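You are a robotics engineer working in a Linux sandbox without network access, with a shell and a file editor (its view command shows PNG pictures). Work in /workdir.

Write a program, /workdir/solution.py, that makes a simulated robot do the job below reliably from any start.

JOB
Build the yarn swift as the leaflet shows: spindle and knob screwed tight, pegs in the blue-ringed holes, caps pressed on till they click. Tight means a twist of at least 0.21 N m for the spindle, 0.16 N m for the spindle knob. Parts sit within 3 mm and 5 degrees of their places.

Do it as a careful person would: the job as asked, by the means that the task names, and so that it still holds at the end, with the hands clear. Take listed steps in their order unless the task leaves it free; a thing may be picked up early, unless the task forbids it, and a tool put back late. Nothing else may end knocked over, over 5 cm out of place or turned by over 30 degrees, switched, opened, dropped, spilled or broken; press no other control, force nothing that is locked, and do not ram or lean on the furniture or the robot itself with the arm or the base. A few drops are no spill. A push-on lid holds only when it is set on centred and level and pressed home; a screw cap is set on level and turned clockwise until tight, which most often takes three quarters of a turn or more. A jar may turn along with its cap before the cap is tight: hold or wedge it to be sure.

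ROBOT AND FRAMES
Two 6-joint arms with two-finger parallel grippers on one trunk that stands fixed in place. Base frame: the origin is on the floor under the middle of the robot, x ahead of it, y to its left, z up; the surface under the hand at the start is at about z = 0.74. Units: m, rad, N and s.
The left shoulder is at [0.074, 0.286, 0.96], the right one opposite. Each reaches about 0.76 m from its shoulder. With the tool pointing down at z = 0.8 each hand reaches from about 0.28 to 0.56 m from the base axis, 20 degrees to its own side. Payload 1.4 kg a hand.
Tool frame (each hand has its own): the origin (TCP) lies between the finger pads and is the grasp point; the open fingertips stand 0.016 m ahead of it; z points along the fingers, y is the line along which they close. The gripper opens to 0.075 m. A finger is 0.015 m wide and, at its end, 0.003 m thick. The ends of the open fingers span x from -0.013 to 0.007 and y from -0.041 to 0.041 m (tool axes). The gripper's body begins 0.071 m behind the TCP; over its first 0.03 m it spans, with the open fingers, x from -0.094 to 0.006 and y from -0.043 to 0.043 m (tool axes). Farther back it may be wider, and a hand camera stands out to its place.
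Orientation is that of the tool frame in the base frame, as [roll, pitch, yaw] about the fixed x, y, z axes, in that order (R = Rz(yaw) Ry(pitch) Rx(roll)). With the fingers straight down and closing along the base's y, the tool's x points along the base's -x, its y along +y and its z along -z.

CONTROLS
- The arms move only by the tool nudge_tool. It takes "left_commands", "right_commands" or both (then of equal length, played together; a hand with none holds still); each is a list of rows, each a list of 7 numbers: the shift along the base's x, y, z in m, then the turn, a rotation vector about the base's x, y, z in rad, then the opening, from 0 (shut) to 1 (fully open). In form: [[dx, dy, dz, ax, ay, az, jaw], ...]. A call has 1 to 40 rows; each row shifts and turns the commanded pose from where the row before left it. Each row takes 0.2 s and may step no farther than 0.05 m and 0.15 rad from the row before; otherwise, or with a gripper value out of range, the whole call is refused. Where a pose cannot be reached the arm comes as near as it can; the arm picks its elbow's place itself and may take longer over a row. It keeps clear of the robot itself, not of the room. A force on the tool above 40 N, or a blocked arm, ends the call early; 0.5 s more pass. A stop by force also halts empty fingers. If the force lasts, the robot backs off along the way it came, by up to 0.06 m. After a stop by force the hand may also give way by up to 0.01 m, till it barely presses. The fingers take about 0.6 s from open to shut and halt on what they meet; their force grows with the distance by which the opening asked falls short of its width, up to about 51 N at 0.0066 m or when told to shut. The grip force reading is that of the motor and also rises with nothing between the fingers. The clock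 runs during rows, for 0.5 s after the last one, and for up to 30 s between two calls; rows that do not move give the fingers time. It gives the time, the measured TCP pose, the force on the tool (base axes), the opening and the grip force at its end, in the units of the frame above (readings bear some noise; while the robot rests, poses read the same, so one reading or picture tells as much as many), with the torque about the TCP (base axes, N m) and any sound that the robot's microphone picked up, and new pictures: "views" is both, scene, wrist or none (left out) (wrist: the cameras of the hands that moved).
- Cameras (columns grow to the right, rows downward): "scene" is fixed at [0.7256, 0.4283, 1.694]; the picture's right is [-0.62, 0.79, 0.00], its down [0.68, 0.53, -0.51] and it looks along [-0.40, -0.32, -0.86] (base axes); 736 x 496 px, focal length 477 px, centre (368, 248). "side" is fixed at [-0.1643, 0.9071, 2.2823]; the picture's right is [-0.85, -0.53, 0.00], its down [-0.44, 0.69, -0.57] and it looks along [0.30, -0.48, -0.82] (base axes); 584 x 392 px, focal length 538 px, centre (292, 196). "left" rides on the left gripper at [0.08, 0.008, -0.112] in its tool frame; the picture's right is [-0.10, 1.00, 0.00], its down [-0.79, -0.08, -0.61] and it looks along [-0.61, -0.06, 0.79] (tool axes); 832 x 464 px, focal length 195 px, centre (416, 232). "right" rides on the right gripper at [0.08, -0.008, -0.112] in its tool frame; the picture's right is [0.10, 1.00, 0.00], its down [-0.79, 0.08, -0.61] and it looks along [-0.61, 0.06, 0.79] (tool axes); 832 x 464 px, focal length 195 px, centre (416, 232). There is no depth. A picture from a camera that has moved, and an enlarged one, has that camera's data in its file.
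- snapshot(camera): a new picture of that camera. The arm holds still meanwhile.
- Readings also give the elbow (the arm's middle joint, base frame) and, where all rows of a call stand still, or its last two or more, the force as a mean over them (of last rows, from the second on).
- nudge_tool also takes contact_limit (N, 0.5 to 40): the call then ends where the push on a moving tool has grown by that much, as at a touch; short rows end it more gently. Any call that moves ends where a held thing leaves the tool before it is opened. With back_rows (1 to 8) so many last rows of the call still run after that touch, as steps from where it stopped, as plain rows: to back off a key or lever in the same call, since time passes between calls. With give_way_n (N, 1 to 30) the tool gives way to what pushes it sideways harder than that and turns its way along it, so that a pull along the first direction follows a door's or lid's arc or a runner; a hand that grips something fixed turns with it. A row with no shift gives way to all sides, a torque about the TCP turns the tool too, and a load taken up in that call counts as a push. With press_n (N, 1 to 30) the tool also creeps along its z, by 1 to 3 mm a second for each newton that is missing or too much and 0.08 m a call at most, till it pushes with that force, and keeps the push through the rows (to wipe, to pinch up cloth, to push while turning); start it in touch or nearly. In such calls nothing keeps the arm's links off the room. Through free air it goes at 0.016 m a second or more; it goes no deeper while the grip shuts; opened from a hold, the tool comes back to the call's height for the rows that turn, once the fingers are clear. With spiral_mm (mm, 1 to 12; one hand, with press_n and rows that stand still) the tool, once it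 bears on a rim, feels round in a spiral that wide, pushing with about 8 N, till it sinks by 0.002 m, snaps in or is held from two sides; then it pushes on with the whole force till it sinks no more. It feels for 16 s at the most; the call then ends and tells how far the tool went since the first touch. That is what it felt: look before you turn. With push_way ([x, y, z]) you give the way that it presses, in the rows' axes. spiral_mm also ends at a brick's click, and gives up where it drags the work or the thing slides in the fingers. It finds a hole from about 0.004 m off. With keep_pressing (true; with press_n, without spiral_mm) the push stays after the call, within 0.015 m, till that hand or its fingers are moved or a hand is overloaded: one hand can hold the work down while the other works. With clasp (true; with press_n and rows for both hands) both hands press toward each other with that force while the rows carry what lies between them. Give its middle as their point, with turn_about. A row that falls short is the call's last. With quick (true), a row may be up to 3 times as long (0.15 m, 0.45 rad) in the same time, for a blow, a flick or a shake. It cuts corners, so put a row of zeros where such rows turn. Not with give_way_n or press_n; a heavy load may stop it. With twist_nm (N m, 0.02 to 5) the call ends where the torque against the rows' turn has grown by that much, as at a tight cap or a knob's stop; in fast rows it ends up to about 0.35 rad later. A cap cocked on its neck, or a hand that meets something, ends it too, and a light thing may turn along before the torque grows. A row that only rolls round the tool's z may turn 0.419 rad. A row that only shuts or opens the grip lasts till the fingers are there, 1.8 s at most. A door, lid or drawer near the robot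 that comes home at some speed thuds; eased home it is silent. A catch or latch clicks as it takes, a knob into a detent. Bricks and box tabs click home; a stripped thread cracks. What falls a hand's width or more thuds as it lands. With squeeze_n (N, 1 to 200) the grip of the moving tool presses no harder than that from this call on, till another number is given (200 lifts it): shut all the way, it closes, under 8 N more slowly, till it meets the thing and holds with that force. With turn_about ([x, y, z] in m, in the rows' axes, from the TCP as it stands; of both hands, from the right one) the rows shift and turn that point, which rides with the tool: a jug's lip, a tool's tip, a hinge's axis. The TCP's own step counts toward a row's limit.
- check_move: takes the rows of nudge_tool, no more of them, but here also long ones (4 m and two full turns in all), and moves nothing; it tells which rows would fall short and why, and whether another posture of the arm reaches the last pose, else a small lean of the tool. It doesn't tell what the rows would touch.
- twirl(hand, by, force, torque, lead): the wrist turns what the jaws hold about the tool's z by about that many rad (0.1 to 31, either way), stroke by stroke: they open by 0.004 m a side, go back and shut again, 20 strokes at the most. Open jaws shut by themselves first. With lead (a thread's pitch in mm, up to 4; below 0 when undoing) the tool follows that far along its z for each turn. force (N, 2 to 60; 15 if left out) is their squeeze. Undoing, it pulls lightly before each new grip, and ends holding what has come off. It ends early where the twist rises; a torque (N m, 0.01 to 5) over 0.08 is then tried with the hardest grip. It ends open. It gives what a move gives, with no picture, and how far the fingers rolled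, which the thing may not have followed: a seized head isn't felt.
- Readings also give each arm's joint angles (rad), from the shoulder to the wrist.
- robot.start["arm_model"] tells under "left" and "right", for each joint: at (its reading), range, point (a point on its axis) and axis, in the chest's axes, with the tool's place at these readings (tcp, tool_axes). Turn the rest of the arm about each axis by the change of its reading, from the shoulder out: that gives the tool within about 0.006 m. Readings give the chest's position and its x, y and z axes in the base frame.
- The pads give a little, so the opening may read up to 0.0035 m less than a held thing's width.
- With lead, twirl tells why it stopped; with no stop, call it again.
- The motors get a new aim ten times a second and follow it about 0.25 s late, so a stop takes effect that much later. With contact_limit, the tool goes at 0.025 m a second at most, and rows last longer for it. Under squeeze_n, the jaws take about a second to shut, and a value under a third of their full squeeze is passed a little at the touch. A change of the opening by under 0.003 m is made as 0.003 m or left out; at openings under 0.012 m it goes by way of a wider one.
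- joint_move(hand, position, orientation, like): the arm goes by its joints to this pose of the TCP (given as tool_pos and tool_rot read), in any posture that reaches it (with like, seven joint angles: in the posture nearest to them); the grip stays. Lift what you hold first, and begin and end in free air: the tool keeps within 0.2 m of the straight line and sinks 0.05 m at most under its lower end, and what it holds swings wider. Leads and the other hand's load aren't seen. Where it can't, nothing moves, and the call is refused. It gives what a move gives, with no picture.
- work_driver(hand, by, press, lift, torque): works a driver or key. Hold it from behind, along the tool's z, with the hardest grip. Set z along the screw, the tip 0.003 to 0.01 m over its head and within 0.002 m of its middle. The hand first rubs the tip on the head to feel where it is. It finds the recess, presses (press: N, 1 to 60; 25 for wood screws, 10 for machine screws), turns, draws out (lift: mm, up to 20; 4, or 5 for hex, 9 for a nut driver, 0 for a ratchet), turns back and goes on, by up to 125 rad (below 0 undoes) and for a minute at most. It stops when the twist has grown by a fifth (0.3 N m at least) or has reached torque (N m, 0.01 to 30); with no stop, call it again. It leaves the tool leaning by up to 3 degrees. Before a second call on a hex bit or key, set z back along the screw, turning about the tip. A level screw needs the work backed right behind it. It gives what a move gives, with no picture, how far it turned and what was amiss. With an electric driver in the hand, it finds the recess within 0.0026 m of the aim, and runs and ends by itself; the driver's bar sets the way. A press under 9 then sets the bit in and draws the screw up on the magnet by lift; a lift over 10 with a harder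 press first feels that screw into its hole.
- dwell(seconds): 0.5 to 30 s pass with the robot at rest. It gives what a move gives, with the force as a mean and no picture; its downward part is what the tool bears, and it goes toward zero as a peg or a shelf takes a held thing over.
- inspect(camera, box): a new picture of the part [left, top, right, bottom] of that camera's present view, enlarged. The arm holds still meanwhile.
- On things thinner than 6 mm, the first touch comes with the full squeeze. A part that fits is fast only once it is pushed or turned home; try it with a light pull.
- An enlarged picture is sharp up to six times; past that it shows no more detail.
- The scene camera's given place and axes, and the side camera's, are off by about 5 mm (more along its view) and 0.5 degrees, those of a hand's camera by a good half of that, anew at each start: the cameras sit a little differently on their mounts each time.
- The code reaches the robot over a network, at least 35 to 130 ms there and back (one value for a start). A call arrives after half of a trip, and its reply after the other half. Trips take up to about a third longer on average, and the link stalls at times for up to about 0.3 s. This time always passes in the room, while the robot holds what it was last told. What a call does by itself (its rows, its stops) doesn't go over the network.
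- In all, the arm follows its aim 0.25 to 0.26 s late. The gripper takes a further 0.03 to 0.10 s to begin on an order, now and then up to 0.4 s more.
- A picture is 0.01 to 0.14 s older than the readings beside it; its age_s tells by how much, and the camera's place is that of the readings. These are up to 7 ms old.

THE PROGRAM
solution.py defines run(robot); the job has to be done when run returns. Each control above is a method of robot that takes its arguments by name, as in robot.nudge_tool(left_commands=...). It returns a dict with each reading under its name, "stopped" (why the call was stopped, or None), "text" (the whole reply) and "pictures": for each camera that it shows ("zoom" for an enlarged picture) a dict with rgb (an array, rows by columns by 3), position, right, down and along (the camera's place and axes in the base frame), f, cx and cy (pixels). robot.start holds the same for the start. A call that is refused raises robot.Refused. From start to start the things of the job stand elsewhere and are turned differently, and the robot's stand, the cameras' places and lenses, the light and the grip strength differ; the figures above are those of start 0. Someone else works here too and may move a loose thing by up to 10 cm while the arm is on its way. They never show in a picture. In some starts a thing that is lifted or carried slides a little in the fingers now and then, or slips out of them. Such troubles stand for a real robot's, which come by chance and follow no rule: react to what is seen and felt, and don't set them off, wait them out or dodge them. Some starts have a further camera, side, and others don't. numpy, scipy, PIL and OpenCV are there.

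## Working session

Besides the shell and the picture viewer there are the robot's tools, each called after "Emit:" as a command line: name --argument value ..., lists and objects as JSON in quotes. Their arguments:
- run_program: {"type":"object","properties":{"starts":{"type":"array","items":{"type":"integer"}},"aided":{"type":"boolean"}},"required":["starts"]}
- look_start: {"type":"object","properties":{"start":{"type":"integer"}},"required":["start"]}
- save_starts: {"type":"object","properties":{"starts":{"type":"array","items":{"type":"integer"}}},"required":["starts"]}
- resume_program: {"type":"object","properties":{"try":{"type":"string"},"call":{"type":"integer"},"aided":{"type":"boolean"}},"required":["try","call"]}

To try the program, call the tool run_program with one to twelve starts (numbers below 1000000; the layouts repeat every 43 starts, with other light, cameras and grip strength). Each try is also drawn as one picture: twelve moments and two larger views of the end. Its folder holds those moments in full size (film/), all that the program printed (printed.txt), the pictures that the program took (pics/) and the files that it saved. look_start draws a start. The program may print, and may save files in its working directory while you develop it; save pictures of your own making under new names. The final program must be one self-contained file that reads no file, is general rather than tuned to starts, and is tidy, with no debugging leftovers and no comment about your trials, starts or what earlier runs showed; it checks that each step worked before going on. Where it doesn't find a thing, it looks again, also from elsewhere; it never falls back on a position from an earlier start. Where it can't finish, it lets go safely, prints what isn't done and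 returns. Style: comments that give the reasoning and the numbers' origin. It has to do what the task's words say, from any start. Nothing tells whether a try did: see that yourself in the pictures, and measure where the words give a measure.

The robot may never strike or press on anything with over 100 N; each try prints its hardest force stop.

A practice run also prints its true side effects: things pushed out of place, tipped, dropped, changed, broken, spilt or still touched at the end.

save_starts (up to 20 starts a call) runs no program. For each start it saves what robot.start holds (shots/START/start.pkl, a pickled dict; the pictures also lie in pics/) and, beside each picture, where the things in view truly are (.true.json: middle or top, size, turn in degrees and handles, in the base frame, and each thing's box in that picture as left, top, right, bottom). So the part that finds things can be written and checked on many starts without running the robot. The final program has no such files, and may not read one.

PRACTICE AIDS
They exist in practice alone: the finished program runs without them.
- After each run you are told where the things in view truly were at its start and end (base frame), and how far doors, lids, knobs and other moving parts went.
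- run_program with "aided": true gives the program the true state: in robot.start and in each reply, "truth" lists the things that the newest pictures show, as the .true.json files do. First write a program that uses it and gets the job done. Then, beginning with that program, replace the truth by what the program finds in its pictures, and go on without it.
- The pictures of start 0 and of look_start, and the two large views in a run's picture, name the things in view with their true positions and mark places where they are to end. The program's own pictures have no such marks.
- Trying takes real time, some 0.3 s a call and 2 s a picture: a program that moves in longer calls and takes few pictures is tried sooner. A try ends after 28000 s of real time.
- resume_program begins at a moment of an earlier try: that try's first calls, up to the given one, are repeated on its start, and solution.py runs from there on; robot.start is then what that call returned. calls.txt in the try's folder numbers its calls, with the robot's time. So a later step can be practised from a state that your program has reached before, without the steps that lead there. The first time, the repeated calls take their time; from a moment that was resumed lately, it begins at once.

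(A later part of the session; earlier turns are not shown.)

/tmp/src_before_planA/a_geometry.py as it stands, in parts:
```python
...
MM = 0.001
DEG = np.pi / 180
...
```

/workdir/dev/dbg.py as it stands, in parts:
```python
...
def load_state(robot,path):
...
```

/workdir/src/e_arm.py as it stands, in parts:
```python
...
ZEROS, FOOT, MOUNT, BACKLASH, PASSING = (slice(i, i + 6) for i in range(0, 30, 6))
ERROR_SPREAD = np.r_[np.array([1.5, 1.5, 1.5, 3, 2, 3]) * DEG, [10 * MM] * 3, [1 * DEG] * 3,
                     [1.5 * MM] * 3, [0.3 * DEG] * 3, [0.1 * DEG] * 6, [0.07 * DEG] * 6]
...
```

View /workdir/runs/041_start33/film.png

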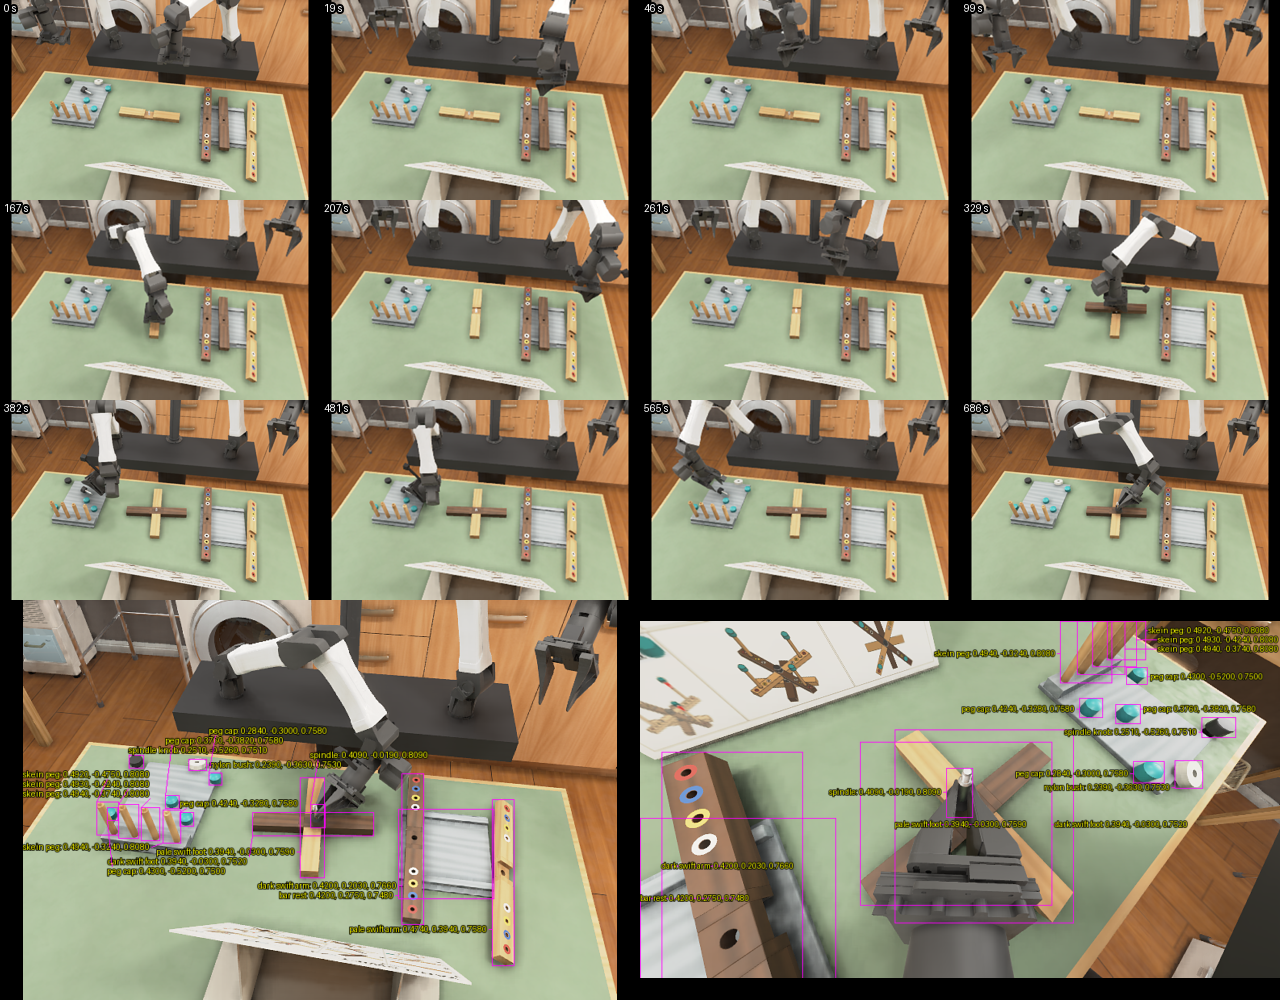

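```bash
cd /workdir && cat src/h_survey.py && cat dev/resurvey.py && ls runs/041_start33/ | head -100
```

```text
# ---------------------------------------------------------------- the survey

# Readings of the left arm (the right one mirrors them): folded out of the way with its camera on the middle
# of the table, and four views that cover its half of the table from 0.2 m above the pegs and turn every joint.
PARKED = np.array([0.95, -0.3, 1.85, 1.35, 0.85, 1.5])
VIEWS = np.array([[0.0, -0.25, 1.85, 1.2, 0, 0], [0.15, 0.3, 1.45, 1.2, 0.3, 1.5],
                  [-0.2, 0.25, 1.55, 1.25, -0.3, -1.5], [-0.8, 0.0, 1.75, 0.9, 0, 0.6]])


class Kit:
    """The parts of the swift, and the other things on the table."""

    def __init__(self):
        self.pale_foot, self.dark_foot = Body("pale foot", PALE_FOOT), Body("dark foot", DARK_FOOT)
        self.pale_arm, self.dark_arm = Body("pale arm", PALE_ARM), Body("dark arm", DARK_ARM)
        self.spindle, self.bush, self.knob = Body("spindle", SPINDLE), Body("bush", BUSH), Body("knob", KNOB)
        self.pegs, self.caps = [Body("peg", PEG) for _ in range(4)], [Body("cap", CAP) for _ in range(4)]
        self.rack, self.rest, self.leaflet = Body("rack", FULL_RACK), Body("rest", REST), Body("leaflet", LEAFLET)


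def park(bench, arm):
    if norm(arm.q - PARKED * arm.mirror) > 0.05:
        bench.travel(arm, PARKED * arm.mirror)


def find_table(picture):
    """The table lies where its mat takes in the most green, counted in squares of a centimetre."""
    grid = np.stack(np.meshgrid(np.arange(0, 1.4, 0.01), np.arange(-1.2, 1.2, 0.01), TABLE_TOP), -1)[:, :, 0]
    green = Evidence(picture, []).at(grid, COLOUR["mat"])[0].clip(-0.15)
    taken_in = cv2.boxFilter(green, -1, tuple(np.round(TABLE.solids[0].corners.max(0)[:2] * 200).astype(int)),
                             borderType=cv2.BORDER_CONSTANT)
    table = Body("table", TABLE, pose(grid.reshape(-1, 3)[taken_in.argmax()]), cov=spread(20, 0.3, 0.02, 0.5))
    if fit([picture], [table], [table, picture.camera], [table], (30, 15, 8, 4, 2))[table][0] < 0.3:
        raise Trouble("the table's edges weren't found")
    return table


def tour(bench, arm, views, reaches):
    """Take a picture at each view and learn the arm's errors from it. Returns them, placed by all that was learnt."""
    stills = []
    for view in views:
        bench.travel(arm, view * arm.mirror)
        picture = bench.picture(arm.side)
        fit([picture], bench.things, [arm.camera], bench.things, reaches[2 * bool(stills):])
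        arm.learn()
        stills.append((arm.q, picture.keep()))
    for q, picture in stills:
        picture.camera.put(arm.true_tcp(q) @ stepped(arm.mount, arm.error[MOUNT]), spread(4, 4, 0.6, 0.6))
    park(bench, arm)
    return [picture for _, picture in stills]


def other_views(bench, arm):
    return tour(bench, arm, VIEWS[1:] + bench.random.uniform(-0.15, 0.15, (3, 6)) * [2, 0.5, 0.5, 1, 1, 2], (12, 8, 5, 3, 2))


def find_groups(bench, pictures, groups, attempt):
    """Find what is missing of these groups, then fit all things and cameras together and drop the poor matches.

    Each further attempt, of four, tries more places and asks for less.
    """
    views = [Evidence(picture, bench.things) for picture in pictures]
    for group in groups:
        find(bench, views, [body for body in group if body not in bench.things], 3 + 2 * attempt)
    found = [body for group in groups for body in group if body in bench.things]
    for picture in pictures:
        picture.camera.cov = spread(4, 4, 0.6, 0.6)
    matches = fit(pictures, bench.things, found + [picture.camera for picture in pictures], bench.things, (8, 5, 3, 2))
    print(' '.join(f'{b.name} {matches[b][0]:.2f}' for b in found))  #dbg
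    for body in found:
        share, count = matches[body]
        if proof(body.shape, share) < (0.62, 0.56, 0.48, 0.35)[attempt] or count < 15:
            bench.things.remove(body)
    return [body for group in groups for body in group if body not in bench.things]


def survey(bench, kit):
    """The table, as the scene camera sees it, is the frame in which all else is measured."""
    for arm in bench.arms:
        park(bench, arm)
    pictures = [bench.picture("scene")]
    bench.things, kit.rack.shape = [find_table(pictures[0])], FULL_RACK
    for arm in bench.arms:
        pictures += tour(bench, arm, VIEWS, (80, 50, 30, 15, 8, 4, 2))

    def find_all(groups, needless=()):
        # The second round has better placed cameras; the later ones have new views as well.
        for number in range(4):
            if number > 1:
                pictures.extend(picture for arm in bench.arms for picture in other_views(bench, arm))
            missing = [body for body in find_groups(bench, pictures, groups, number) if not number or body not in needless]
            if not missing:
                return
        raise Trouble(f"the {missing[0].name} wasn't found")

    find_all([[kit.leaflet], [kit.rack], [kit.pale_foot, kit.pale_arm], [kit.dark_foot, kit.dark_arm], [kit.rest]], [kit.rest])
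    kit.rack.shape = RACK
    for peg, hole in zip(kit.pegs, RACK_HOLES):
        peg.put(kit.rack.T @ pose(hole), spread(2, 1, 2, 2))
    bench.things += kit.pegs
    find_all([kit.caps, [kit.bush], [kit.spindle, kit.knob]])
import sys; ds=sys.argv[1:]; sys.argv=['','x']
src=open('/workdir/dev/s25.py').read().split("if __name__")[0]; exec(src)
for d in ds:
    d='/workdir/runs/'+d; print('==',d[-11:]); print('OLD',*[l for l in open(d+'/printed.txt').read().split('== step0')[0].split('\n') if l.strip()],sep='\n    ')
    b=replayed(d); t=time.time()
    try: survey(b,b.kit)
    except Exception as e: print('EXC',repr(e))
    if os.path.exists(d+'/step0_0.pkl'):
        o=load_state(None,d+'/step0_0.pkl')
        print('  moved',[(x.name,round(min(norm(x.middle-y.middle) for y in o.things if y.name==x.name)/MM,1)) for x in b.things if any(y.name==x.name for y in o.things) and min(norm(x.middle-y.middle) for y in o.things if y.name==x.name)>2*MM],len(b.things),len(o.things),f'{time.time()-t:.0f}s',flush=True)
calls.txt
crash.pkl
film
film.png
hover110.pkl
hover301.pkl
hover316.pkl
hover331.pkl
hover346.pkl
pics
printed.txt
s001_ex.jpg
s002_ex.jpg
s003_ex.jpg
s004_ex.jpg
s005_look.jpg
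s006_look.jpg
s007_ex.jpg
s008_ex.jpg
s009_ex.jpg
s010_look.jpg
s011_look.jpg
s012_look.jpg
s013_look.jpg
s014_look.jpg
s015_look.jpg
s016_look.jpg
s017_look.jpg
s018_look.jpg
s019_look.jpg
s020_look.jpg
s021_look.jpg
s022_look.jpg
s023_look.jpg
s024_look.jpg
s025_ex.jpg
s026_ex.jpg
s027_ex.jpg
s028_ex.jpg
s029_ex.jpg
s030_ex.jpg
s031_ex.jpg
s032_ex.jpg
s033_ex.jpg
s034_look.jpg
s035_look.jpg
s036_look.jpg
s037_ex.jpg
s038_ex.jpg
s039_look.jpg
s040_look.jpg
s041_look.jpg
s042_look.jpg
s043_look.jpg
s044_look.jpg
s045_look.jpg
s046_look.jpg
s047_look.jpg
s048_look.jpg
s049_look.jpg
s050_look.jpg
s051_look.jpg
s052_look.jpg
s053_look.jpg
s054_look.jpg
s055_look.jpg
s056_look.jpg
s057_look.jpg
s058_look.jpg
solution.py
step0_0.pkl
step0_1.pkl
step0_2.pkl
step1_0.pkl
step2_0.pkl
step2_1.pkl
step2_10.pkl
step2_11.pkl
step2_12.pkl
step2_13.pkl
step2_14.pkl
step2_15.pkl
step2_2.pkl
step2_3.pkl
step2_4.pkl
step2_5.pkl
step2_6.pkl
step2_7.pkl
step2_8.pkl
step2_9.pkl
```

View /workdir/runs/041_start33/s001_ex.jpg

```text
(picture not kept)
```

```bash
cd /workdir && cat src/c_vision.py
```

```text
# ---------------------------------------------------------------- pictures and model fitting

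class Body:
    """A rigid thing and its pose in its parent's frame (the base frame if there is none).

    cov tells how sure that pose is, and play how far it may have changed by the next look.
    A part that is built in has the goal that it fills.
    """

    def __init__(self, name, shape=None, T=None, parent=None, cov=None):
        self.name, self.shape, self.parent = name, shape, parent
        self.local = np.eye(4) if T is None else T
        self.cov = self.play = cov
        self.goal = None

    @property
    def T(self):
        return self.local if self.parent is None else self.parent.T @ self.local

    @property
    def p(self):
        return self.T[:3, 3]

    @property
    def axis(self):
        return self.T[:3, 2]

    @property
    def middle(self):
        return apply(self.T, self.shape.middle)

    def put(self, T, cov=None):
        self.local = T if self.parent is None else inv(self.parent.T) @ T
        self.cov = self.cov if cov is None else cov

    def attach(self, parent):
        T, self.parent = self.T, parent
        self.put(T)

    def rides_on(self, other):
        return self is other or (self.parent is not None and self.parent.rides_on(other))


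class Picture:
    """A picture, the body of its camera (x right, y down, z along the view) and the robot's bodies in its way."""

    def __init__(self, data, camera, robot, cast=np.zeros(3)):
        # The camera's colour cast is taken out, but what is burnt out stays white.
        raw = np.array(data["rgb"], np.float32)
        self.rgb = raw * np.exp(-np.float32(cast) * np.clip((255 - raw.min(2, keepdims=True)) / 50, 0, 1))
        # In bright light pale wood's red is cut off at 255; it is put back as 1.17 times its green.
        red, green, blue = np.moveaxis(self.rgb, -1, 0)
        np.maximum(red, 1.17 * green, out=red, where=(raw[..., 0] > 248) & (blue < 0.83 * green))
        self.camera, self.robot = camera, robot
        self.f, self.centre = data["f"], np.array([data["cx"], data["cy"]])
        self.size = np.array(self.rgb.shape[1::-1])

    def keep(self):
        """Part the picture from its camera, so that it stays good when the hand moves on."""
        old = self.camera
        self.camera = Body("still", T=old.T, cov=old.cov)
        self.robot = [Body(body.name, body.shape, body.local, body.parent and self.camera) for body in self.robot]
        return self

    def project(self, points):
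        seen = apply(inv(self.camera.T), points)
        return self.centre + self.f * seen[..., :2] / np.maximum(seen[..., 2:], 1e-4)

    def rays(self, pixels):
        ahead = (np.asarray(pixels, float) - self.centre) / self.f
        return unit(np.concatenate([ahead, np.ones_like(ahead[..., :1])], -1)) @ self.camera.T[:3, :3].T

    def on_plane(self, pixels, z):
        rays, eye = self.rays(pixels), self.camera.p
        return eye + rays * (z - eye[2]) / np.minimum(rays[..., 2:], -1e-3)

    def holds(self, pixels, margin=2):
        return np.all((pixels > margin) & (pixels < self.size - margin), -1)

    def sample(self, pixels):
        grid = (pixels - 0.5).astype(np.float32)
        return cv2.remap(self.rgb, grid[..., 0], grid[..., 1], cv2.INTER_LINEAR, borderMode=cv2.BORDER_REPLICATE)


def tones_of(rgb):
    """Colours as in COLOURS. The 10 added levels keep dark grain from counting."""
    r, g, b = np.moveaxis(np.log(rgb + 10), -1, 0)
    return np.stack([(r + g + b) / 3, r - g, g - b], -1)


def camera_pose(data):
    axes = np.array([data["right"], data["down"], data["along"]]).T
    return pose(data["position"], Rotation.from_matrix(axes).as_matrix())


def trace(bodies, eye, rays):
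    """What each ray meets first: distance, body and solid (by index), colour (each -1 for none), face normal."""
    distance, normal = np.full(len(rays), np.inf), np.zeros((len(rays), 3))
    owner, piece, colour = np.full((3, len(rays)), -1)
    for index, body in enumerate(bodies):
        T = body.T
        start, ways = apply(inv(T), eye), rays @ T[:3, :3]
        for number, solid in enumerate(body.shape.solids):
            to = solid.middle - start
            near = np.flatnonzero((to @ to - np.maximum(ways @ to, 0) ** 2 < solid.radius ** 2)
                                  | (to @ to < solid.radius ** 2))
            if len(near):
                t, face = solid.hit(start, ways[near])
                first = t < distance[near]
                near = near[first]
                distance[near], owner[near], piece[near], colour[near] = t[first], index, number, solid.colour
                normal[near] = solid.planes[face[first], :3] @ T[:3, :3].T
    return distance, owner, piece, colour, normal


def edge_points(shape, eye, spacing):
    """Points along the edges that face an eye: place, direction, and (solid, -1, -1) or a circle's (-1, colours)."""
    points, ways, kinds = [], [], []
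    for number, solid in enumerate(shape.solids):
        facing = solid.height(eye) > 0
        a, b = facing[solid.face_a], facing[solid.face_b]
        shown = np.flatnonzero((a != b) | (a & solid.sharp))
        if not len(shown):
            continue
        spans = solid.ends[shown] - solid.starts[shown]
        lengths = np.linalg.norm(spans, axis=1)
        ends = np.cumsum(lengths)
        at = np.arange(spacing / 2, ends[-1], spacing)
        edge = np.searchsorted(ends, at)
        points.append(solid.ends[shown][edge] - spans[edge] * ((ends[edge] - at) / lengths[edge])[:, None])
        ways.append(unit(spans[edge]))
        kinds.append(np.tile([number, -1, -1], (len(at), 1)))
    for x, z, radius, side, inner, outer in shape.circles:
        # A circle is left out if it faces away, or is too small or too foreshortened to show.
        if radius * MM * side * unit(eye - np.array([x, 0, z]) * MM)[2] > 0.5 * spacing:
            turn = np.linspace(0, 2 * np.pi, max(8, int(2 * np.pi * radius * MM / spacing)), endpoint=False)
            out = np.c_[np.cos(turn), np.sin(turn), 0 * turn]
            points.append((np.array([x, 0, z]) + radius * out) * MM)
            ways.append(np.cross(Z * side, out))
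            kinds.append(np.tile([-1, COLOUR[inner], COLOUR[outer]], (len(turn), 1)))
    return np.vstack(points), np.vstack(ways), np.vstack(kinds)


class Edges:
    """The edges of one body that a picture should show, and where along their normals they are found."""

    def __init__(self, picture, body, bodies):
        self.picture, self.body = picture, body
        T, eye = body.T, picture.camera.p
        size = body.shape.radius
        spacing = max(3 * norm(body.middle - eye) / picture.f, size / 25 if size < 0.1 else size / 50)
        local, ways, kinds = edge_points(body.shape, apply(inv(T), eye), spacing)
        points = apply(T, local)
        pixels = picture.project(points)
        along = picture.project(points + 0.1 * MM * ways @ T[:3, :3].T) - pixels
        keep = picture.holds(pixels, 5) & ((points - eye) @ picture.camera.axis > 0.02)
        local, points, pixels, kinds = local[keep], points[keep], pixels[keep], kinds[keep]
        normals = unit(along[keep])[:, ::-1] * [-1, 1]
        distance = np.linalg.norm(points - eye, axis=1)
        scale = picture.f / ((points - eye) @ picture.camera.axis)

        # A ray on either side of an edge tells what lies there, and whether something hides the edge.
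        aside = normals * np.maximum(1.0, 0.5 * MM * scale)[:, None]
        both = trace(bodies + picture.robot, eye, picture.rays(np.vstack([pixels - aside, pixels + aside])))
        depth, owner, piece, colour, face = (np.stack(np.split(value, 2), 1) for value in both)
        own, circle = owner == bodies.index(body), kinds[:, 0] < 0
        itself = own & ((piece == kinds[:, :1]) | circle[:, None])
        beyond = depth - distance[:, None]
        hidden = (~itself & (beyond < -2 * MM)).any(1) | (circle & (beyond < -5 * MM).any(1))
        seamless = ((colour[:, 0] == colour[:, 1]) & (np.abs(beyond) < 5 * MM).all(1)
                    & (np.sum(face[:, 0] * face[:, 1], 1) > 0.8))
        keep = ~hidden & np.where(circle, own.all(1), itself.any(1) & ~seamless)
        colour = np.where(circle[:, None], kinds[:, 1:], colour)
        # Small parts are often seen against the room or an arm, whose colours are unknown.
        keep &= (colour >= 0).all(1) | body.shape.is_round
        self.local, self.normals, self.colours, self.scale = local[keep], normals[keep], colour[keep], scale[keep]
        self.unsure = (self.colours[:, 0] == self.colours[:, 1]) | (self.colours < 0).any(1)
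        self.found, self.weight = pixels[keep], np.zeros(keep.sum())

    def search(self, reach):
        """Take the best step between the two expected colours within reach (m) of each edge point."""
        if not len(self.local):
            return
        picture = self.picture
        pixels = picture.project(apply(self.body.T, self.local))
        limit = np.clip(reach * self.scale, 2.5, 60)
        stride = np.maximum(0.7, limit / 16)[:, None]
        offsets = np.arange(-22, 23) * stride
        line = pixels[:, None] + offsets[..., None] * self.normals[:, None]
        beside = self.normals[:, None, ::-1] * [-1, 1] * np.maximum(1.0, 0.3 * MM * self.scale)[:, None, None]
        tones = tones_of(np.mean([picture.sample(line + k * beside) for k in (-1, 0, 1)], 0))
        before = (tones[:, 1:-7] + tones[:, 2:-6]) / 2
        after = (tones[:, 6:-2] + tones[:, 7:-1]) / 2
        offsets = offsets[:, 4:-4]

        # Shade changes brightness much and hue little, so hue counts threefold.
        weights = np.array([1, 3, 3])
        step = (after - before) * weights
        slope = np.sum((tones[:, 5:-3] - tones[:, 3:-5]) * weights * unit(step), -1)
        expected, known = PALETTE[self.colours][:, None], (self.colours >= 0)[:, None]
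        leeway = 0.06 + 0.3 * np.abs(expected[..., 1:])
        misfit = np.sum(known[..., None] * ((np.stack([before, after], 2)[..., 1:] - expected[..., 1:]) / leeway) ** 2, (2, 3))
        misfit += known.all(2) * ((step[..., 0] - expected[..., 1, 0] + expected[..., 0, 0]) / 0.5) ** 2
        strength = np.linalg.norm(step, axis=-1)
        score = strength ** 2 / (strength ** 2 + 0.15 ** 2) / (1 + misfit / 6) ** 2
        peak = (slope >= np.roll(slope, 1, 1)) & (slope >= np.roll(slope, -1, 1)) & (slope > 0.04)
        score *= peak & (np.abs(offsets) <= limit[:, None]) & picture.holds(line[:, 4:-4], 3)
        best = np.argmax(score * np.sqrt(np.minimum(slope, 0.6).clip(0)) * np.exp(-0.7 * (offsets / limit[:, None]) ** 2), 1)
        best = best.clip(1, offsets.shape[1] - 2)
        rows = np.arange(len(best))
        low, top, high = (slope[rows, best + k] for k in (-1, 0, 1))
        between = np.clip(0.5 * (low - high) / np.minimum(low - 2 * top + high, -1e-6), -0.5, 0.5)
        self.found = pixels + self.normals * (offsets[rows, best] + between * stride[:, 0])[:, None]
        self.weight = score[rows, best] * np.where(self.unsure, 0.5, 1.0)

    def misses(self):
        """How far each edge lies from where it was found (m, across the view), and how that grows as it moves."""
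        picture = self.picture
        points = apply(self.body.T, self.local)
        camera = picture.camera.T
        seen = apply(inv(camera), points)
        pixels = picture.centre + picture.f * seen[:, :2] / seen[:, 2:]
        slant = -np.sum(self.normals * seen[:, :2], 1) / seen[:, 2]
        rate = np.c_[self.normals, slant] @ camera[:3, :3].T
        return points, np.sum((pixels - self.found) * self.normals, 1) / self.scale, rate

    def matched(self):
        """For each edge that is sure to show, whether it was found where the model has it.

        A peg over pale wood has few of these, and so has a small part in the fingers or on the swift, seen
        against the room. Their other edges count too where they are found.
        """
        found = (np.abs(self.misses()[1]) < 0.5 * MM + 0.8 / self.scale) & (self.weight > 0.1)
        lenient = self.body.shape is PEG or (self.body.shape.is_round and self.body.parent is not None)
        return found[~self.unsure | (found & lenient)]


def spin_of(body):
    """The part of a step that turns a body about its own axis, as a matrix."""
    way = np.r_[0, 0, 0, body.local[:3, 2]]
    return np.outer(way, way)


def fit(pictures, fitted, free, bodies, reaches):
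    """Move the free bodies (parts, hands, cameras) till the fitted ones' edges lie on the pictures' edges.

    Each free body is held to its former pose by its covariance, which is then replaced by the new one.
    The search narrows through the given reaches (mm). Returns each fitted body's matched share and count.
    """
    former = [body.T if body.parent is None else body.local for body in free]
    # The knob's ten corners show its spin, which may be any; other round parts show none, so theirs is held fast.
    priors = [np.linalg.inv(body.cov + 0.1 * spin_of(body) * (body.shape is KNOB)) for body in free]
    for reach in reaches:
        seen = [Edges(picture, body, bodies) for picture in pictures for body in fitted]
        seen = [edges for edges in seen if len(edges.local)]
        for edges in seen:
            edges.search(reach * MM)
        for width in (0.6, 0.35, 0.25):
            H, g = np.zeros((6 * len(free),) * 2), np.zeros(6 * len(free))
            for edges in seen:
                points, miss, rate = edges.misses()
                # An edge is good to 0.3 px and 0.15 mm; beyond some 30 points of a body, errors are shared.
                noise = np.hypot(0.3 / edges.scale, 0.15 * MM)
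                scatter = np.maximum(noise, 0.25 * reach * MM)
                weight = edges.weight / (1 + (miss / np.maximum(2 * noise, width * reach * MM)) ** 2) ** 2
                weight /= scatter ** 2 * max(1, len(miss) / 30)
                J = np.zeros((len(miss), 6 * len(free)))
                for i, body in enumerate(free):
                    sign = int(edges.body.rides_on(body)) - int(edges.picture.camera.rides_on(body))
                    if sign:
                        axes = np.eye(3) if body.parent is None else body.parent.T[:3, :3]
                        J[:, 6 * i:6 * i + 6] = sign * np.c_[rate @ axes, np.cross(points - body.p, rate) @ axes]
                H += J.T @ (J * weight[:, None])
                g += J.T @ (weight * miss)
            for i, body in enumerate(free):
                block = slice(6 * i, 6 * i + 6)
                H[block, block] += priors[i]
                g[block] += priors[i] @ step_between(former[i], body.local)
                if body.shape is not None and body.shape.is_round and body.shape is not KNOB:
                    H[block, block] += 1e4 * spin_of(body)
            cov = np.linalg.inv(H)
            for body, step in zip(free, (-cov @ g).reshape(-1, 6)):
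                body.local = stepped(body.local, step)
    for i, body in enumerate(free):
        body.cov = cov[6 * i:6 * i + 6, 6 * i:6 * i + 6]
    matches = {body: np.concatenate([edges.matched() for edges in seen if edges.body is body] + [[]]) for body in fitted}
    return {body: (match.mean() if len(match) else 0.0, len(match)) for body, match in matches.items()}
```

```bash
cd /workdir && cat dev/s25.py; cat > /tmp/c1.py <<'E'
import sys; ds=sys.argv[1:]; sys.argv=['','x']
src=open('/workdir/dev/s25.py').read().split("if __name__")[0]; exec(src)
np.set_printoptions(precision=1,suppress=True,linewidth=200)
def show(a): 
    e=a.error; return f"zeros {e[ZEROS]/DEG} foot {e[FOOT][:3]/MM} {e[FOOT][3:]/DEG} mount {e[MOUNT][:3]/MM} {e[MOUNT][3:]/DEG} chi {np.sum((e/ERROR_SPREAD)**2):.1f}"
for d in sorted(glob.glob('/workdir/runs/041_start*'))+sorted(glob.glob('/workdir/runs/039_start*')):
    print(d[-11:])
    for name in ('step0_0','step3_0'):
        if os.path.exists(f'{d}/{name}.pkl'):
            o=load_state(None,f'{d}/{name}.pkl')
            for a in o.arms: print('  ',name,a.side[0],show(a))
E
OMP_NUM_THREADS=1 python3 /tmp/c1.py
```

```text
exec(open('/workdir/dev/lib.py').read())
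d=sys.argv[1]
class Pics:
    """Replays the survey of a run from its pictures."""
    def __init__(s,d):
        s.files=[f for f in sorted(glob.glob(d+'/pics/*.png')) if not os.path.basename(f).startswith('000')]; s.i=0; s.n=0
    def snapshot(s,camera):
        f=s.files[s.i]; assert camera in f,(camera,f); s.i+=1; return {'pictures':{camera:loadpic(f)}}
def replayed(d):
    b=load_state(None,glob.glob(d+'/step0_0.pkl')[0] if glob.glob(d+'/step0_0.pkl') else d+'/crash.pkl'); r=b.robot=Pics(d); b.things=[]; b.kit=Kit()
    for c in ('scene','side'):
        if c in b.cameras: b.cameras[c].put(camera_pose(loadpic(d+f'/pics/000_{c}.png')),spread(6,6,.6,.6))
    for a in b.arms:
        a.error,a.doubt=np.zeros(30),np.diag(ERROR_SPREAD**2); a.held=None; a.q=PARKED*a.mirror; a.place_bodies()
    def travel(arm,q):
        if norm(q-PARKED*arm.mirror)<.01: arm.q=q.copy(); arm.place_bodies()
        else:
            T=camera_pose(loadpic(r.files[r.i]))@inv(arm.mount)
            arm.take_in({arm.side+'_tool_pos':T[:3,3],arm.side+'_tool_rot':Rotation.from_matrix(T[:3,:3]).as_euler('xyz'),arm.side+'_grip_width':.075,'text':''})
    b.travel=travel; return b
if __name__=='__main__':
    b=replayed(d); p=b.picture('scene'); t=find_table(p); print(t.p,yaw_of(t.T)/DEG,fit([p],[t],[p.camera],[t],(2,))); b.things=[t]
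    ims=[wire(p,[t])]
    for a in b.arms:
        for q in tour(b,a,VIEWS,(80,50,30,15,8,4,2)): ims.append(wire(q,[t]))
        print(a.side,a.error[ZEROS]/DEG,a.error[FOOT][:3]/MM,a.error[FOOT][3:]/DEG)
    ims=[cv2.resize(i,(624,348)) for i in ims]
    Image.fromarray(np.vstack([np.hstack(ims[i:i+3]) for i in(0,3,6)])).save('/tmp/s25.png')
041_start28
   step0_0 l zeros [ 0.1  0.   0.6 -0.4  0.7 -2.1] foot [ 2.3  7.6 -1.5] [-0.1 -0.4  0. ] mount [-0.9 -0.8  0.2] [ 0.2 -0.   0. ] chi 3.4
   step0_0 r zeros [-0.4  1.1 -0.1  1.5 -1.  -0.7] foot [ 5.2  7.2 -1. ] [-0.1 -0.8 -0.2] mount [ 0.6  1.9 -0.2] [-0.1  0.2 -0.2] chi 6.2
   step3_0 l zeros [ 0.3  0.6  0.2 -0.4  0.9 -1.9] foot [ 0.2  8.3 -1.2] [ 0.1 -0.9  0.1] mount [-3.5 -1.2  2.9] [0.2 0.1 0.1] chi 15.0
   step3_0 r zeros [-0.1  0.   1.1  1.3 -0.9 -0.1] foot [11.7  2.9 -2.4] [-0.2 -0.7 -0. ] mount [ 0.7  1.9 -1.9] [ 0.1  0.2 -0.2] chi 9.4
041_start29
   step0_0 l zeros [ 0.8  1.   0.7  1.3  1.6 -0.7] foot [ 4.4  2.  -2.2] [ 0.2 -0.6  0.3] mount [0.2 0.4 0. ] [-0.   0.1 -0. ] chi 2.9
   step0_0 r zeros [ 0.3  0.4  0.1  1.1  0.2 -2. ] foot [-3.9  4.4 -0.4] [ 0.2 -0.6  0.1] mount [ 0.8 -0.1 -0.2] [ 0.1  0.1 -0. ] chi 2.3
   step3_0 l zeros [ 0.3  0.9 -0.4  2.9  1.6 -1.4] foot [ 5.6  5.6 -7.5] [ 0.2 -0.9  0.2] mount [ 1.2 -0.8  0.5] [-0.1 -0.   0.1] chi 7.8
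   step3_0 r zeros [ 0.4  0.5  0.9  0.5 -0.3 -2.1] foot [ 0.5  5.5 -0.5] [-0.3 -1.3 -0.2] mount [ 2.9  1.3 -1. ] [ 0.1  0.1 -0.2] chi 9.9
041_start30
   step0_0 l zeros [ 0.4  0.9  0.5  1.1  1.8 -4.1] foot [-1.7  0.8 -0.6] [ 0.1 -1.3  0.2] mount [ 1.  -0.5 -0.3] [ 0.2 -0.   0. ] chi 7.0
   step0_0 r zeros [ 0.1 -0.2 -0.2 -2.9 -0.5 -0.6] foot [-19.2  -5.4  -4.2] [ 0.1 -0.5  0.1] mount [ 0.6 -0.9 -0.2] [0.1 0.  0.1] chi 7.2
   step3_0 l zeros [ 0.5  0.4  0.3  1.8  1.8 -3.8] foot [-0.  -1.1 -3.2] [ 0.3 -1.1  0.3] mount [ 2.5 -0.8 -0.1] [ 0.3 -0.2  0.1] chi 12.3
   step3_0 r zeros [ 0.1 -0.2 -0.2 -2.9 -0.5 -0.6] foot [-19.2  -5.4  -4.2] [ 0.1 -0.5  0.1] mount [ 0.6 -0.9 -0.2] [0.1 0.  0.1] chi 7.2
041_start31
   step0_0 l zeros [ 0.4  0.7  1.1  2.5  0.5 -1.7] foot [14.   0.3  1.8] [-0.2 -0.6  0.2] mount [-0.4  1.5  0.2] [ 0.2  0.1 -0.1] chi 7.0
   step0_0 r zeros [ 0.1  0.7 -0.5  1.4  2.  -2.8] foot [ 0.5  4.4 -1.6] [ 0.3 -0.2  0. ] mount [ 1.   0.4 -0.2] [-0.1 -0.1 -0.1] chi 4.3
   step3_0 l zeros [ 0.1  0.7  0.2  3.6  0.6 -1.8] foot [16.2  0.5 -4.1] [-0.2 -0.7  0.1] mount [-0.6  1.6  0.4] [ 0.1  0.  -0.2] chi 8.9
   step3_0 r zeros [ 0.6  1.2 -0.   1.7  1.5 -2.1] foot [ 6.9  0.9 -2.4] [-0.2 -1.5  0. ] mount [ 2.   0.3 -1.2] [-0.2 -0.  -0.1] chi 11.2
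041_start32
   step0_0 l zeros [ 0.8  1.2  0.4  2.4  2.2 -1.5] foot [1.4 5.4 0.9] [ 0.1 -0.8  0.3] mount [ 1.3  0.5 -0.4] [ 0.  -0.  -0.1] chi 5.5
   step0_0 r zeros [ 0.8  1.  -0.4 -1.2  4.1  4.9] foot [-14.9   3.7   2.3] [ 0.1 -0.5  0.4] mount [ 0.9 -1.2 -0.4] [-0.1 -0.   0.1] chi 12.9
   step3_0 l zeros [ 0.3  0.8  0.1  3.5  2.6 -2.2] foot [ 8.3 11.2 -2.8] [ 0.4 -1.   0.2] mount [ 3.2 -0.7 -0.6] [-0.4 -0.1  0.1] chi 15.7
   step3_0 r zeros [ 1.3  0.8 -0.5 -0.8  4.3  5.3] foot [-11.2   2.4  -0.9] [ 0.2 -0.5  0.5] mount [ 0.4 -1.7 -1.5] [-0.  -0.1  0.2] chi 15.3
041_start33
   step0_0 l zeros [-0.2 -0.   0.3  0.4 -1.4 -1.4] foot [ 3.8  0.3 -7.1] [-0.1 -0.5 -0. ] mount [-0.  -0.9 -0.5] [ 0.2 -0.1  0.1] chi 3.7
   step0_0 r zeros [ 0.3  0.5 -0.5  3.8  0.7 -3.1] foot [ 8.  -5.5 15.6] [ 1.4 -0.2  0.1] mount [ 0.8 -0.1 -0.5] [-0.1 -0.3 -0. ] chi 10.1
041_start34
   step0_0 l zeros [ 0.6  0.5  0.9  1.1  1.  -1.6] foot [ 0.5 -1.8 -0.9] [ 0.4 -0.9  0.2] mount [-0.   0.3  0. ] [-0.1 -0.2 -0. ] chi 3.6
   step0_0 r zeros [ 0.1  0.5 -0.  -2.8  1.7 -1.7] foot [-7.7  1.9 -4.4] [ 0.  -0.5  0.1] mount [-0.1 -0.4  0.1] [-0.1 -0.3  0. ] chi 4.8
   step3_0 l zeros [ 0.5  1.2 -0.5  2.4  1.1 -1.7] foot [-0.3  0.5 -3.5] [ 0.3 -1.2  0.2] mount [-2.5 -1.2  2. ] [-0.1 -0.3  0.1] chi 12.6
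   step3_0 r zeros [ 0.1  0.5 -0.  -2.8  1.7 -1.7] foot [-7.7  1.9 -4.4] [ 0.  -0.5  0.1] mount [-0.1 -0.4  0.1] [-0.1 -0.3  0. ] chi 4.8
041_start35
   step0_0 l zeros [ 2.   1.9 -0.9  1.9 -0.9 -0. ] foot [ 5.9 -0.9  6.2] [ 0.7 -1.3  0.8] mount [ 1.1 -0.2 -0.4] [0.1 0.4 0. ] chi 12.4
   step0_0 r zeros [-0.5  0.2 -0.8  0.2 -1.6 -0.7] foot [-5.1 -5.2 -2.6] [ 0.2 -0.3 -0.2] mount [ 2.   1.1 -0.5] [ 0.   0.1 -0.1] chi 6.0
   step3_0 l zeros [ 0.1  2.6 -2.1  2.9 -2.5 -1.2] foot [ 9.5 -2.1  4.9] [ 1.2 -1.3  0.6] mount [ 6.   2.5 -2.1] [ 0.5  0.3 -0.1] chi 39.6
   step3_0 r zeros [-0.2 -0.  -0.6  0.3 -1.7 -0.1] foot [-0.3 -5.6 -4.1] [-0.3 -0.2 -0.1] mount [ 3.7  2.5 -3.2] [ 0.2  0.1 -0.3] chi 18.2
041_start36
   step0_0 l zeros [-0.2  1.1 -0.1  1.7 -1.  -1.1] foot [14.3  4.4  3.1] [-0.1 -0.4 -0.1] mount [ 0.9  1.2 -0.3] [-0.2 -0.1 -0.1] chi 5.8
   step0_0 r zeros [ 0.1  0.8  0.6  2.1  1.4 -1.4] foot [18.   7.3 -0.4] [-0.2 -0.8  0.1] mount [-0.   1.   0.1] [-0.2 -0.1 -0.1] chi 7.3
   step3_0 l zeros [-0.1  0.4  0.4  2.5 -0.9 -0.9] foot [21.9  3.6 -0.1] [-0.1 -0.7 -0.2] mount [ 1.7  2.4 -0.8] [-0.2 -0.2 -0.2] chi 13.6
   step3_0 r zeros [ 0.6  0.   0.7  3.   1.6 -1.2] foot [24.9  8.4 -5. ] [-0.  -0.7  0.1] mount [-1.5 -0.1 -1.2] [-0.3 -0.1  0. ] chi 13.9
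041_start37
   step0_0 l zeros [ 0.1  0.1  1.  -0.   0.4 -4.3] foot [11.   9.7  2.2] [ 0.6 -0.7  0.1] mount [-1.3  0.6  0.2] [ 0.  -0.1 -0.1] chi 7.2
   step0_0 r zeros [ 0.   0.1 -0.3  0.  -0.1 -4. ] foot [ 1.3 10.  -1.8] [ 0.2 -0.1  0. ] mount [ 0.8  0.8 -0.2] [-0.1  0.  -0.1] chi 4.5
   step3_0 l zeros [-0.2  1.4  0.2 -0.2  0.1 -4.5] foot [ 4.9 12.1 -2.1] [ 0.2 -1.6 -0. ] mount [-6.8 -0.3  0.3] [-0.2  0.  -0.1] chi 30.0
   step3_0 r zeros [ 0.1 -0.   0.6 -0.1 -0.8 -4.3] foot [ 3.   8.5 -2.4] [-0.  -0.6 -0.1] mount [-1.4  1.7  1.5] [ 0.   0.2 -0.2] chi 10.7
039_start20
   step0_0 l zeros [ 0.6  1.   0.8 -0.1  1.9  2.9] foot [ 1.9 -0.2 -1.3] [ 0.2 -1.2  0.2] mount [-0.1  1.9  0.2] [-0.2 -0.1 -0.1] chi 7.1
   step0_0 r zeros [-0.4  0.5 -0.5 -1.8 -0.5  0.4] foot [-13.1   1.8  -0.9] [ 0.  -0.3 -0.2] mount [ 0.2 -0.7 -0. ] [ 0.2 -0.1  0.1] chi 3.9
   step3_0 l zeros [ 0.4  1.8  0.1 -0.2  1.9  2.8] foot [-2.4  3.3 -2.8] [ 0.2 -1.7  0.2] mount [-3.8  3.5  2.6] [ 0.  -0.  -0.3] chi 24.6
   step3_0 r zeros [ 0.3  0.4  1.1 -3.  -0.5  1.2] foot [-9.5 -1.3  2.8] [-0.2 -0.8 -0. ] mount [-3.6 -0.3  1.7] [0.3 0.1 0.1] chi 15.0
039_start21
   step0_0 l zeros [ 0.1  0.3  1.1  0.  -0.4 -1.4] foot [ 0.  -3.3 -1.2] [ 0.  -0.6  0.1] mount [-0.7 -2.3 -0. ] [-0.1  0.1  0.2] chi 5.1
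   step0_0 r zeros [-0.1 -1.   1.2  1.  -1.8 -1.2] foot [ 8.8 -1.6  1. ] [-0.3  0.1 -0. ] mount [-2.1  2.7  0.3] [ 0.  -0.1 -0.2] chi 10.5
   step3_0 l zeros [ 0.2  1.3 -0.1  0.9 -0.2 -1.6] foot [-2.2 -2.3 -2.5] [-0.  -0.9  0. ] mount [-3.2 -3.4  1.3] [-0.4  0.1  0.3] chi 17.7
   step3_0 r zeros [-0.4  0.9  0.4  1.  -1.9 -1.8] foot [ 1.8 -3.1 -1.4] [-0.1 -1.2 -0.2] mount [-6.5  2.5  4. ] [-0.2 -0.  -0.2] chi 35.9
039_start22
   step0_0 l zeros [ 0.2 -0.2  0.9  1.5  1.2 -3. ] foot [ 4.2 -3.1 -3.9] [-0.1 -0.2  0.1] mount [-0.5 -0.5  0.2] [ 0.2 -0.2  0. ] chi 3.7
   step0_0 r zeros [-0.   0.7 -0.1 -1.3  0.7  2.8] foot [-8.3 -8.2  0.2] [ 0.2 -0.5 -0. ] mount [ 0.3 -0.4 -0.1] [-0.2 -0.   0.1] chi 3.8
   step3_0 l zeros [ 0.4  0.5 -0.3  2.4  1.3 -2.5] foot [ 3.3 -6.  -8.7] [ 0.  -0.4  0.2] mount [-1.   0.1 -0. ] [ 0.2 -0.3 -0. ] chi 9.3
   step3_0 r zeros [ 0.6  0.8  0.5 -1.9  0.7  3.4] foot [ -5.6 -12.7   1.7] [ 0.1 -0.8  0.2] mount [-0.3 -1.5  2.7] [-0.1 -0.1  0.2] chi 12.7
039_start23
   step0_0 l zeros [ 0.6  0.9 -0.1  0.4  1.   0.8] foot [ 2.6  6.6 -2.3] [-0.1 -0.8  0.2] mount [0.1 0.  0.1] [ 0.2 -0.3  0. ] chi 4.1
   step0_0 r zeros [-0.2  1.7  0.9  3.4  0.2 -2. ] foot [17.6  7.3  4.4] [ 0.  -0.9 -0.1] mount [-0.7 -0.1  0.2] [-0.2  0.1 -0. ] chi 9.2
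   step3_0 l zeros [ 0.2  1.4 -0.8  1.1  1.3  0.3] foot [ 4.5  9.3 -3.8] [ 0.1 -1.2  0.1] mount [-2.3 -0.1  1.7] [ 0.1 -0.3 -0. ] chi 10.3
   step3_0 r zeros [ 0.   0.2  0.3  4.9  0.4 -2. ] foot [22.8  6.8 -3.3] [-0.  -0.3 -0.1] mount [-2.5 -1.1  0.7] [-0.2  0.1  0.1] chi 15.7
039_start24
   step0_0 l zeros [-0.4  1.2 -0.2  0.8  0.8  1.6] foot [9.9 5.3 3.6] [-0.1  0.  -0.2] mount [ 0.1  0.3 -0.1] [-0.1 -0.3 -0. ] chi 3.7
   step0_0 r zeros [ 0.3  0.1 -0.4 -1.7  1.5  0.7] foot [ 0.3  6.3 -0.2] [-0.2 -0.3  0.1] mount [ 0.4 -0.1 -0.1] [ 0.1 -0.3  0. ] chi 2.8
   step3_0 l zeros [-0.3  1.2  1.   0.4  1.1  2.1] foot [17.2  4.   2.7] [ 0.3 -0.9  0.2] mount [-0.1  2.3 -1.8] [ 0.1 -0.2 -0.2] chi 13.9
   step3_0 r zeros [ 0.6  0.3  0.6 -2.   1.4  0.9] foot [ 4.3  4.7 -1.3] [-0.1 -1.   0.3] mount [-2.2 -1.7 -1. ] [ 0.1 -0.1  0.2] chi 8.8
039_start25
039_start26
   step0_0 l zeros [ 0.3  0.1  0.  -0.7  0.4  0.8] foot [-11.   10.9  -4.6] [-0.2 -0.3  0.1] mount [ 0.2 -0.6 -0. ] [ 0.  -0.3  0.1] chi 4.2
   step0_0 r zeros [ 0.3  0.2 -0.7 -1.   0.6 -0.2] foot [-16.8   9.2  -1.9] [ 0.3 -0.6  0.1] mount [ 1.7 -0.8 -0.4] [-0.   0.   0.1] chi 6.9
   step3_0 l zeros [ 0.3  1.  -0.6 -0.7  0.5  0.8] foot [-13.4  12.7  -3. ] [-0.  -0.6  0.1] mount [-0.6 -0.9  0.7] [-0.1 -0.2  0.1] chi 7.2
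   step3_0 r zeros [ 0.2  0.8 -0.8 -1.2  0.2 -0.4] foot [-13.1   9.9  -1.5] [-0.  -0.7  0.1] mount [ 3.3 -1.  -4.1] [-0.2 -0.1  0.1] chi 18.4
039_start27
   step0_0 l zeros [-0.5  1.1  0.3  0.6 -0.2  1.7] foot [-2.1 -4.2  2.9] [-0.  -0.8 -0.2] mount [ 0.4  0.9 -0.2] [-0.2 -0.2 -0.1] chi 3.7
   step0_0 r zeros [0.4 0.2 0.1 1.3 2.  1.7] foot [-0.4 -1.9  0.6] [-0.3  0.1  0.2] mount [ 0.4 -0.  -0.2] [ 0.  -0.1  0. ] chi 2.4
   step3_0 l zeros [-0.1  1.  -0.4  1.4  0.1  2.3] foot [ 3.4 -7.5  0.6] [ 0.3 -0.7 -0. ] mount [ 2.   1.9 -0.7] [-0.1 -0.3 -0.1] chi 8.6
   step3_0 r zeros [ 0.5 -0.1  0.8  1.4  2.5  1.9] foot [ 7.4 -5.8  0.8] [-0.2 -0.3  0.2] mount [ 6.4  1.5 -1.3] [ 0.1 -0.2 -0.1] chi 30.1
```

```bash
cd /workdir && OMP_NUM_THREADS=1 python3 dev/s25.py runs/041_start33; cat dev/lib.py; sed -n 1,200p src/b_shapes.py | grep -n -i -A6 "TABLE"
```

```text
[ 0.58 -0.06  0.74] 0.04116909035246417 {<__main__.Body object at 0x7fe800dcfad0>: (np.float64(0.9857142857142858), 140)}
left [-0.29  0.21  0.64 -0.03 -1.55 -1.41] [ 3.25 -0.27 -3.02] [-0.23 -0.63 -0.12]
right [ 0.27  0.7  -0.71  3.7   0.64 -3.  ] [ 6.74 -2.56 14.74] [ 1.19 -0.39  0.12]
import glob,sys,os,json,pickle,time
sys.path.insert(0,'/workdir/dev')
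from util import montage,loadpic,planeview
for _f in sorted(glob.glob('/workdir/src/[a-y]_*.py'))+['/workdir/dev/dbg.py']: exec(compile(open(_f).read(),_f,'exec'))
SH={'pale swift foot':PALE_FOOT,'dark swift foot':DARK_FOOT,'pale swift arm':PALE_ARM,'dark swift arm':DARK_ARM,'spindle':SPINDLE,'nylon bush':BUSH,'spindle knob':KNOB,'skein peg':PEG,'peg cap':CAP,'peg rack':RACK,'bar rest':REST}
def truthlist(s):
    out={}
    for f in glob.glob(f'/workdir/shots/{s}/pics/*.true.json'):
        for t in json.load(open(f))['things']: out[t['name'],tuple(t['centre'])]=t
    return list(out.values())
def truebodies(things,flatonly=True):
    B=[]
    for t in things:
        if t['name'] not in SH or (t['tilt']>1 and flatonly): continue
        yaw=(t['yaw']+(90 if t['name'] in('peg rack','bar rest') else 0))*DEG
        B.append(Body(t['name'],SH[t['name']],flat([*t['centre'][:2],t['foot_top_z'][0]],yaw)))
    have={b.name:b for b in B}
    if 'peg rack' in have and 'bar rest' not in have: B.append(Body('bar rest',REST,shifted(have['peg rack'].T,[.04,.67,0])))
    if 'bar rest' in have and 'peg rack' not in have: B.append(Body('peg rack',RACK,shifted(have['bar rest'].T,[-.04,-.67,0])))
    return B
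def wire(picture,bodies,k=1,col=(255,0,0),im=None):
    if im is None: im=cv2.resize(picture.rgb.clip(0,255).astype(np.uint8),None,fx=k,fy=k,interpolation=cv2.INTER_CUBIC)
    for b in bodies:
        eye=apply(inv(b.T),picture.camera.p)
        for so in b.shape.solids:
            f=so.height(eye)>0;a_,b_=f[so.face_a],f[so.face_b]
            for i in np.flatnonzero((a_!=b_)|(a_&so.sharp)):
                P=apply(b.T,[so.starts[i],so.ends[i]])
                if ((P-picture.camera.p)@picture.camera.axis).min()<0.01:continue
                u=np.round((picture.project(P)*k-0.5)*16).clip(-1e6,1e6).astype(int)
                cv2.line(im,tuple(u[0]),tuple(u[1]),col,1,cv2.LINE_AA,4)
    return im
NAMES={'pale foot':'pale swift foot','dark foot':'dark swift foot','pale arm':'pale swift arm','dark arm':'dark swift arm','spindle':'spindle','bush':'nylon bush','knob':'spindle knob','peg':'skein peg','cap':'peg cap','rack':'peg rack','rest':'bar rest'}
def report(b,s,lim=4):
    TL=truthlist(s%43)
    if not TL: return
    TB={t.name:t for t in truebodies(TL)}; sh=b.things[0].p-TB['bar rest'].p-[.16,-.335,0]
    for x in b.things[1:]:
        tr=[t for t in TL if t['name']==NAMES.get(x.name)]
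        if not tr: continue
        t=min(tr,key=lambda t:norm(x.middle-sh-t['centre'])); e=(x.middle-sh-t['centre'])*1000; ti=angle(x.axis,Z)/DEG
        if norm(e)>lim or abs(ti-t['tilt'])>8: print(f"[{x.name} {e.round().astype(int)} {ti:.0f}/{t['tilt']}]",end=' ')
    print('things',len(b.things))
6:# Each colour as log brightness against the table's mat, log(red / green) and log(green / blue).
7-COLOURS = {
8-    "mat": (0.0, -0.09, 0.2), "pale": (0.05, 0.16, 0.34), "dark": (-0.45, 0.22, 0.21),
9-    "grey": (0.05, -0.02, 0.02), "black": (-0.8, 0.01, 0.03), "steel": (0.1, 0.01, 0.03),
10-    "white": (0.33, 0.01, 0.03), "teal": (-0.1, -0.62, 0.01), "hole": (-1.3, 0.2, 0.2),
11-    "red": (-0.2, 0.53, 0.12), "blue": (-0.04, -0.15, -0.23), "yellow": (0.13, 0.03, 0.44),
12-    "paper": (0.25, 0.04, 0.09),
--
137:TABLE = Shape([box((-386, 386), (-626, 626), (-20, 0), "mat"), box((-398, 398), (-638, 638), (-20, -0.3), "pale")])
138-LEAFLET = Shape([Solid([(x + back, y, z) for x, z in ((0, 0), (150, 262)) for back in (0, 5) for y in (-210, 210)], "paper"),
139-                 Solid([(x, y, z) for x, z in ((10, 0), (195, 0), (130, 210)) for y in (-205, 205)], None)])
140-
141-
142-# The point between the pads, 7.5 mm short of the fingertips, that is brought onto a part's axis.
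143-PAD = np.array([-1, 0, 7]) * MM
```

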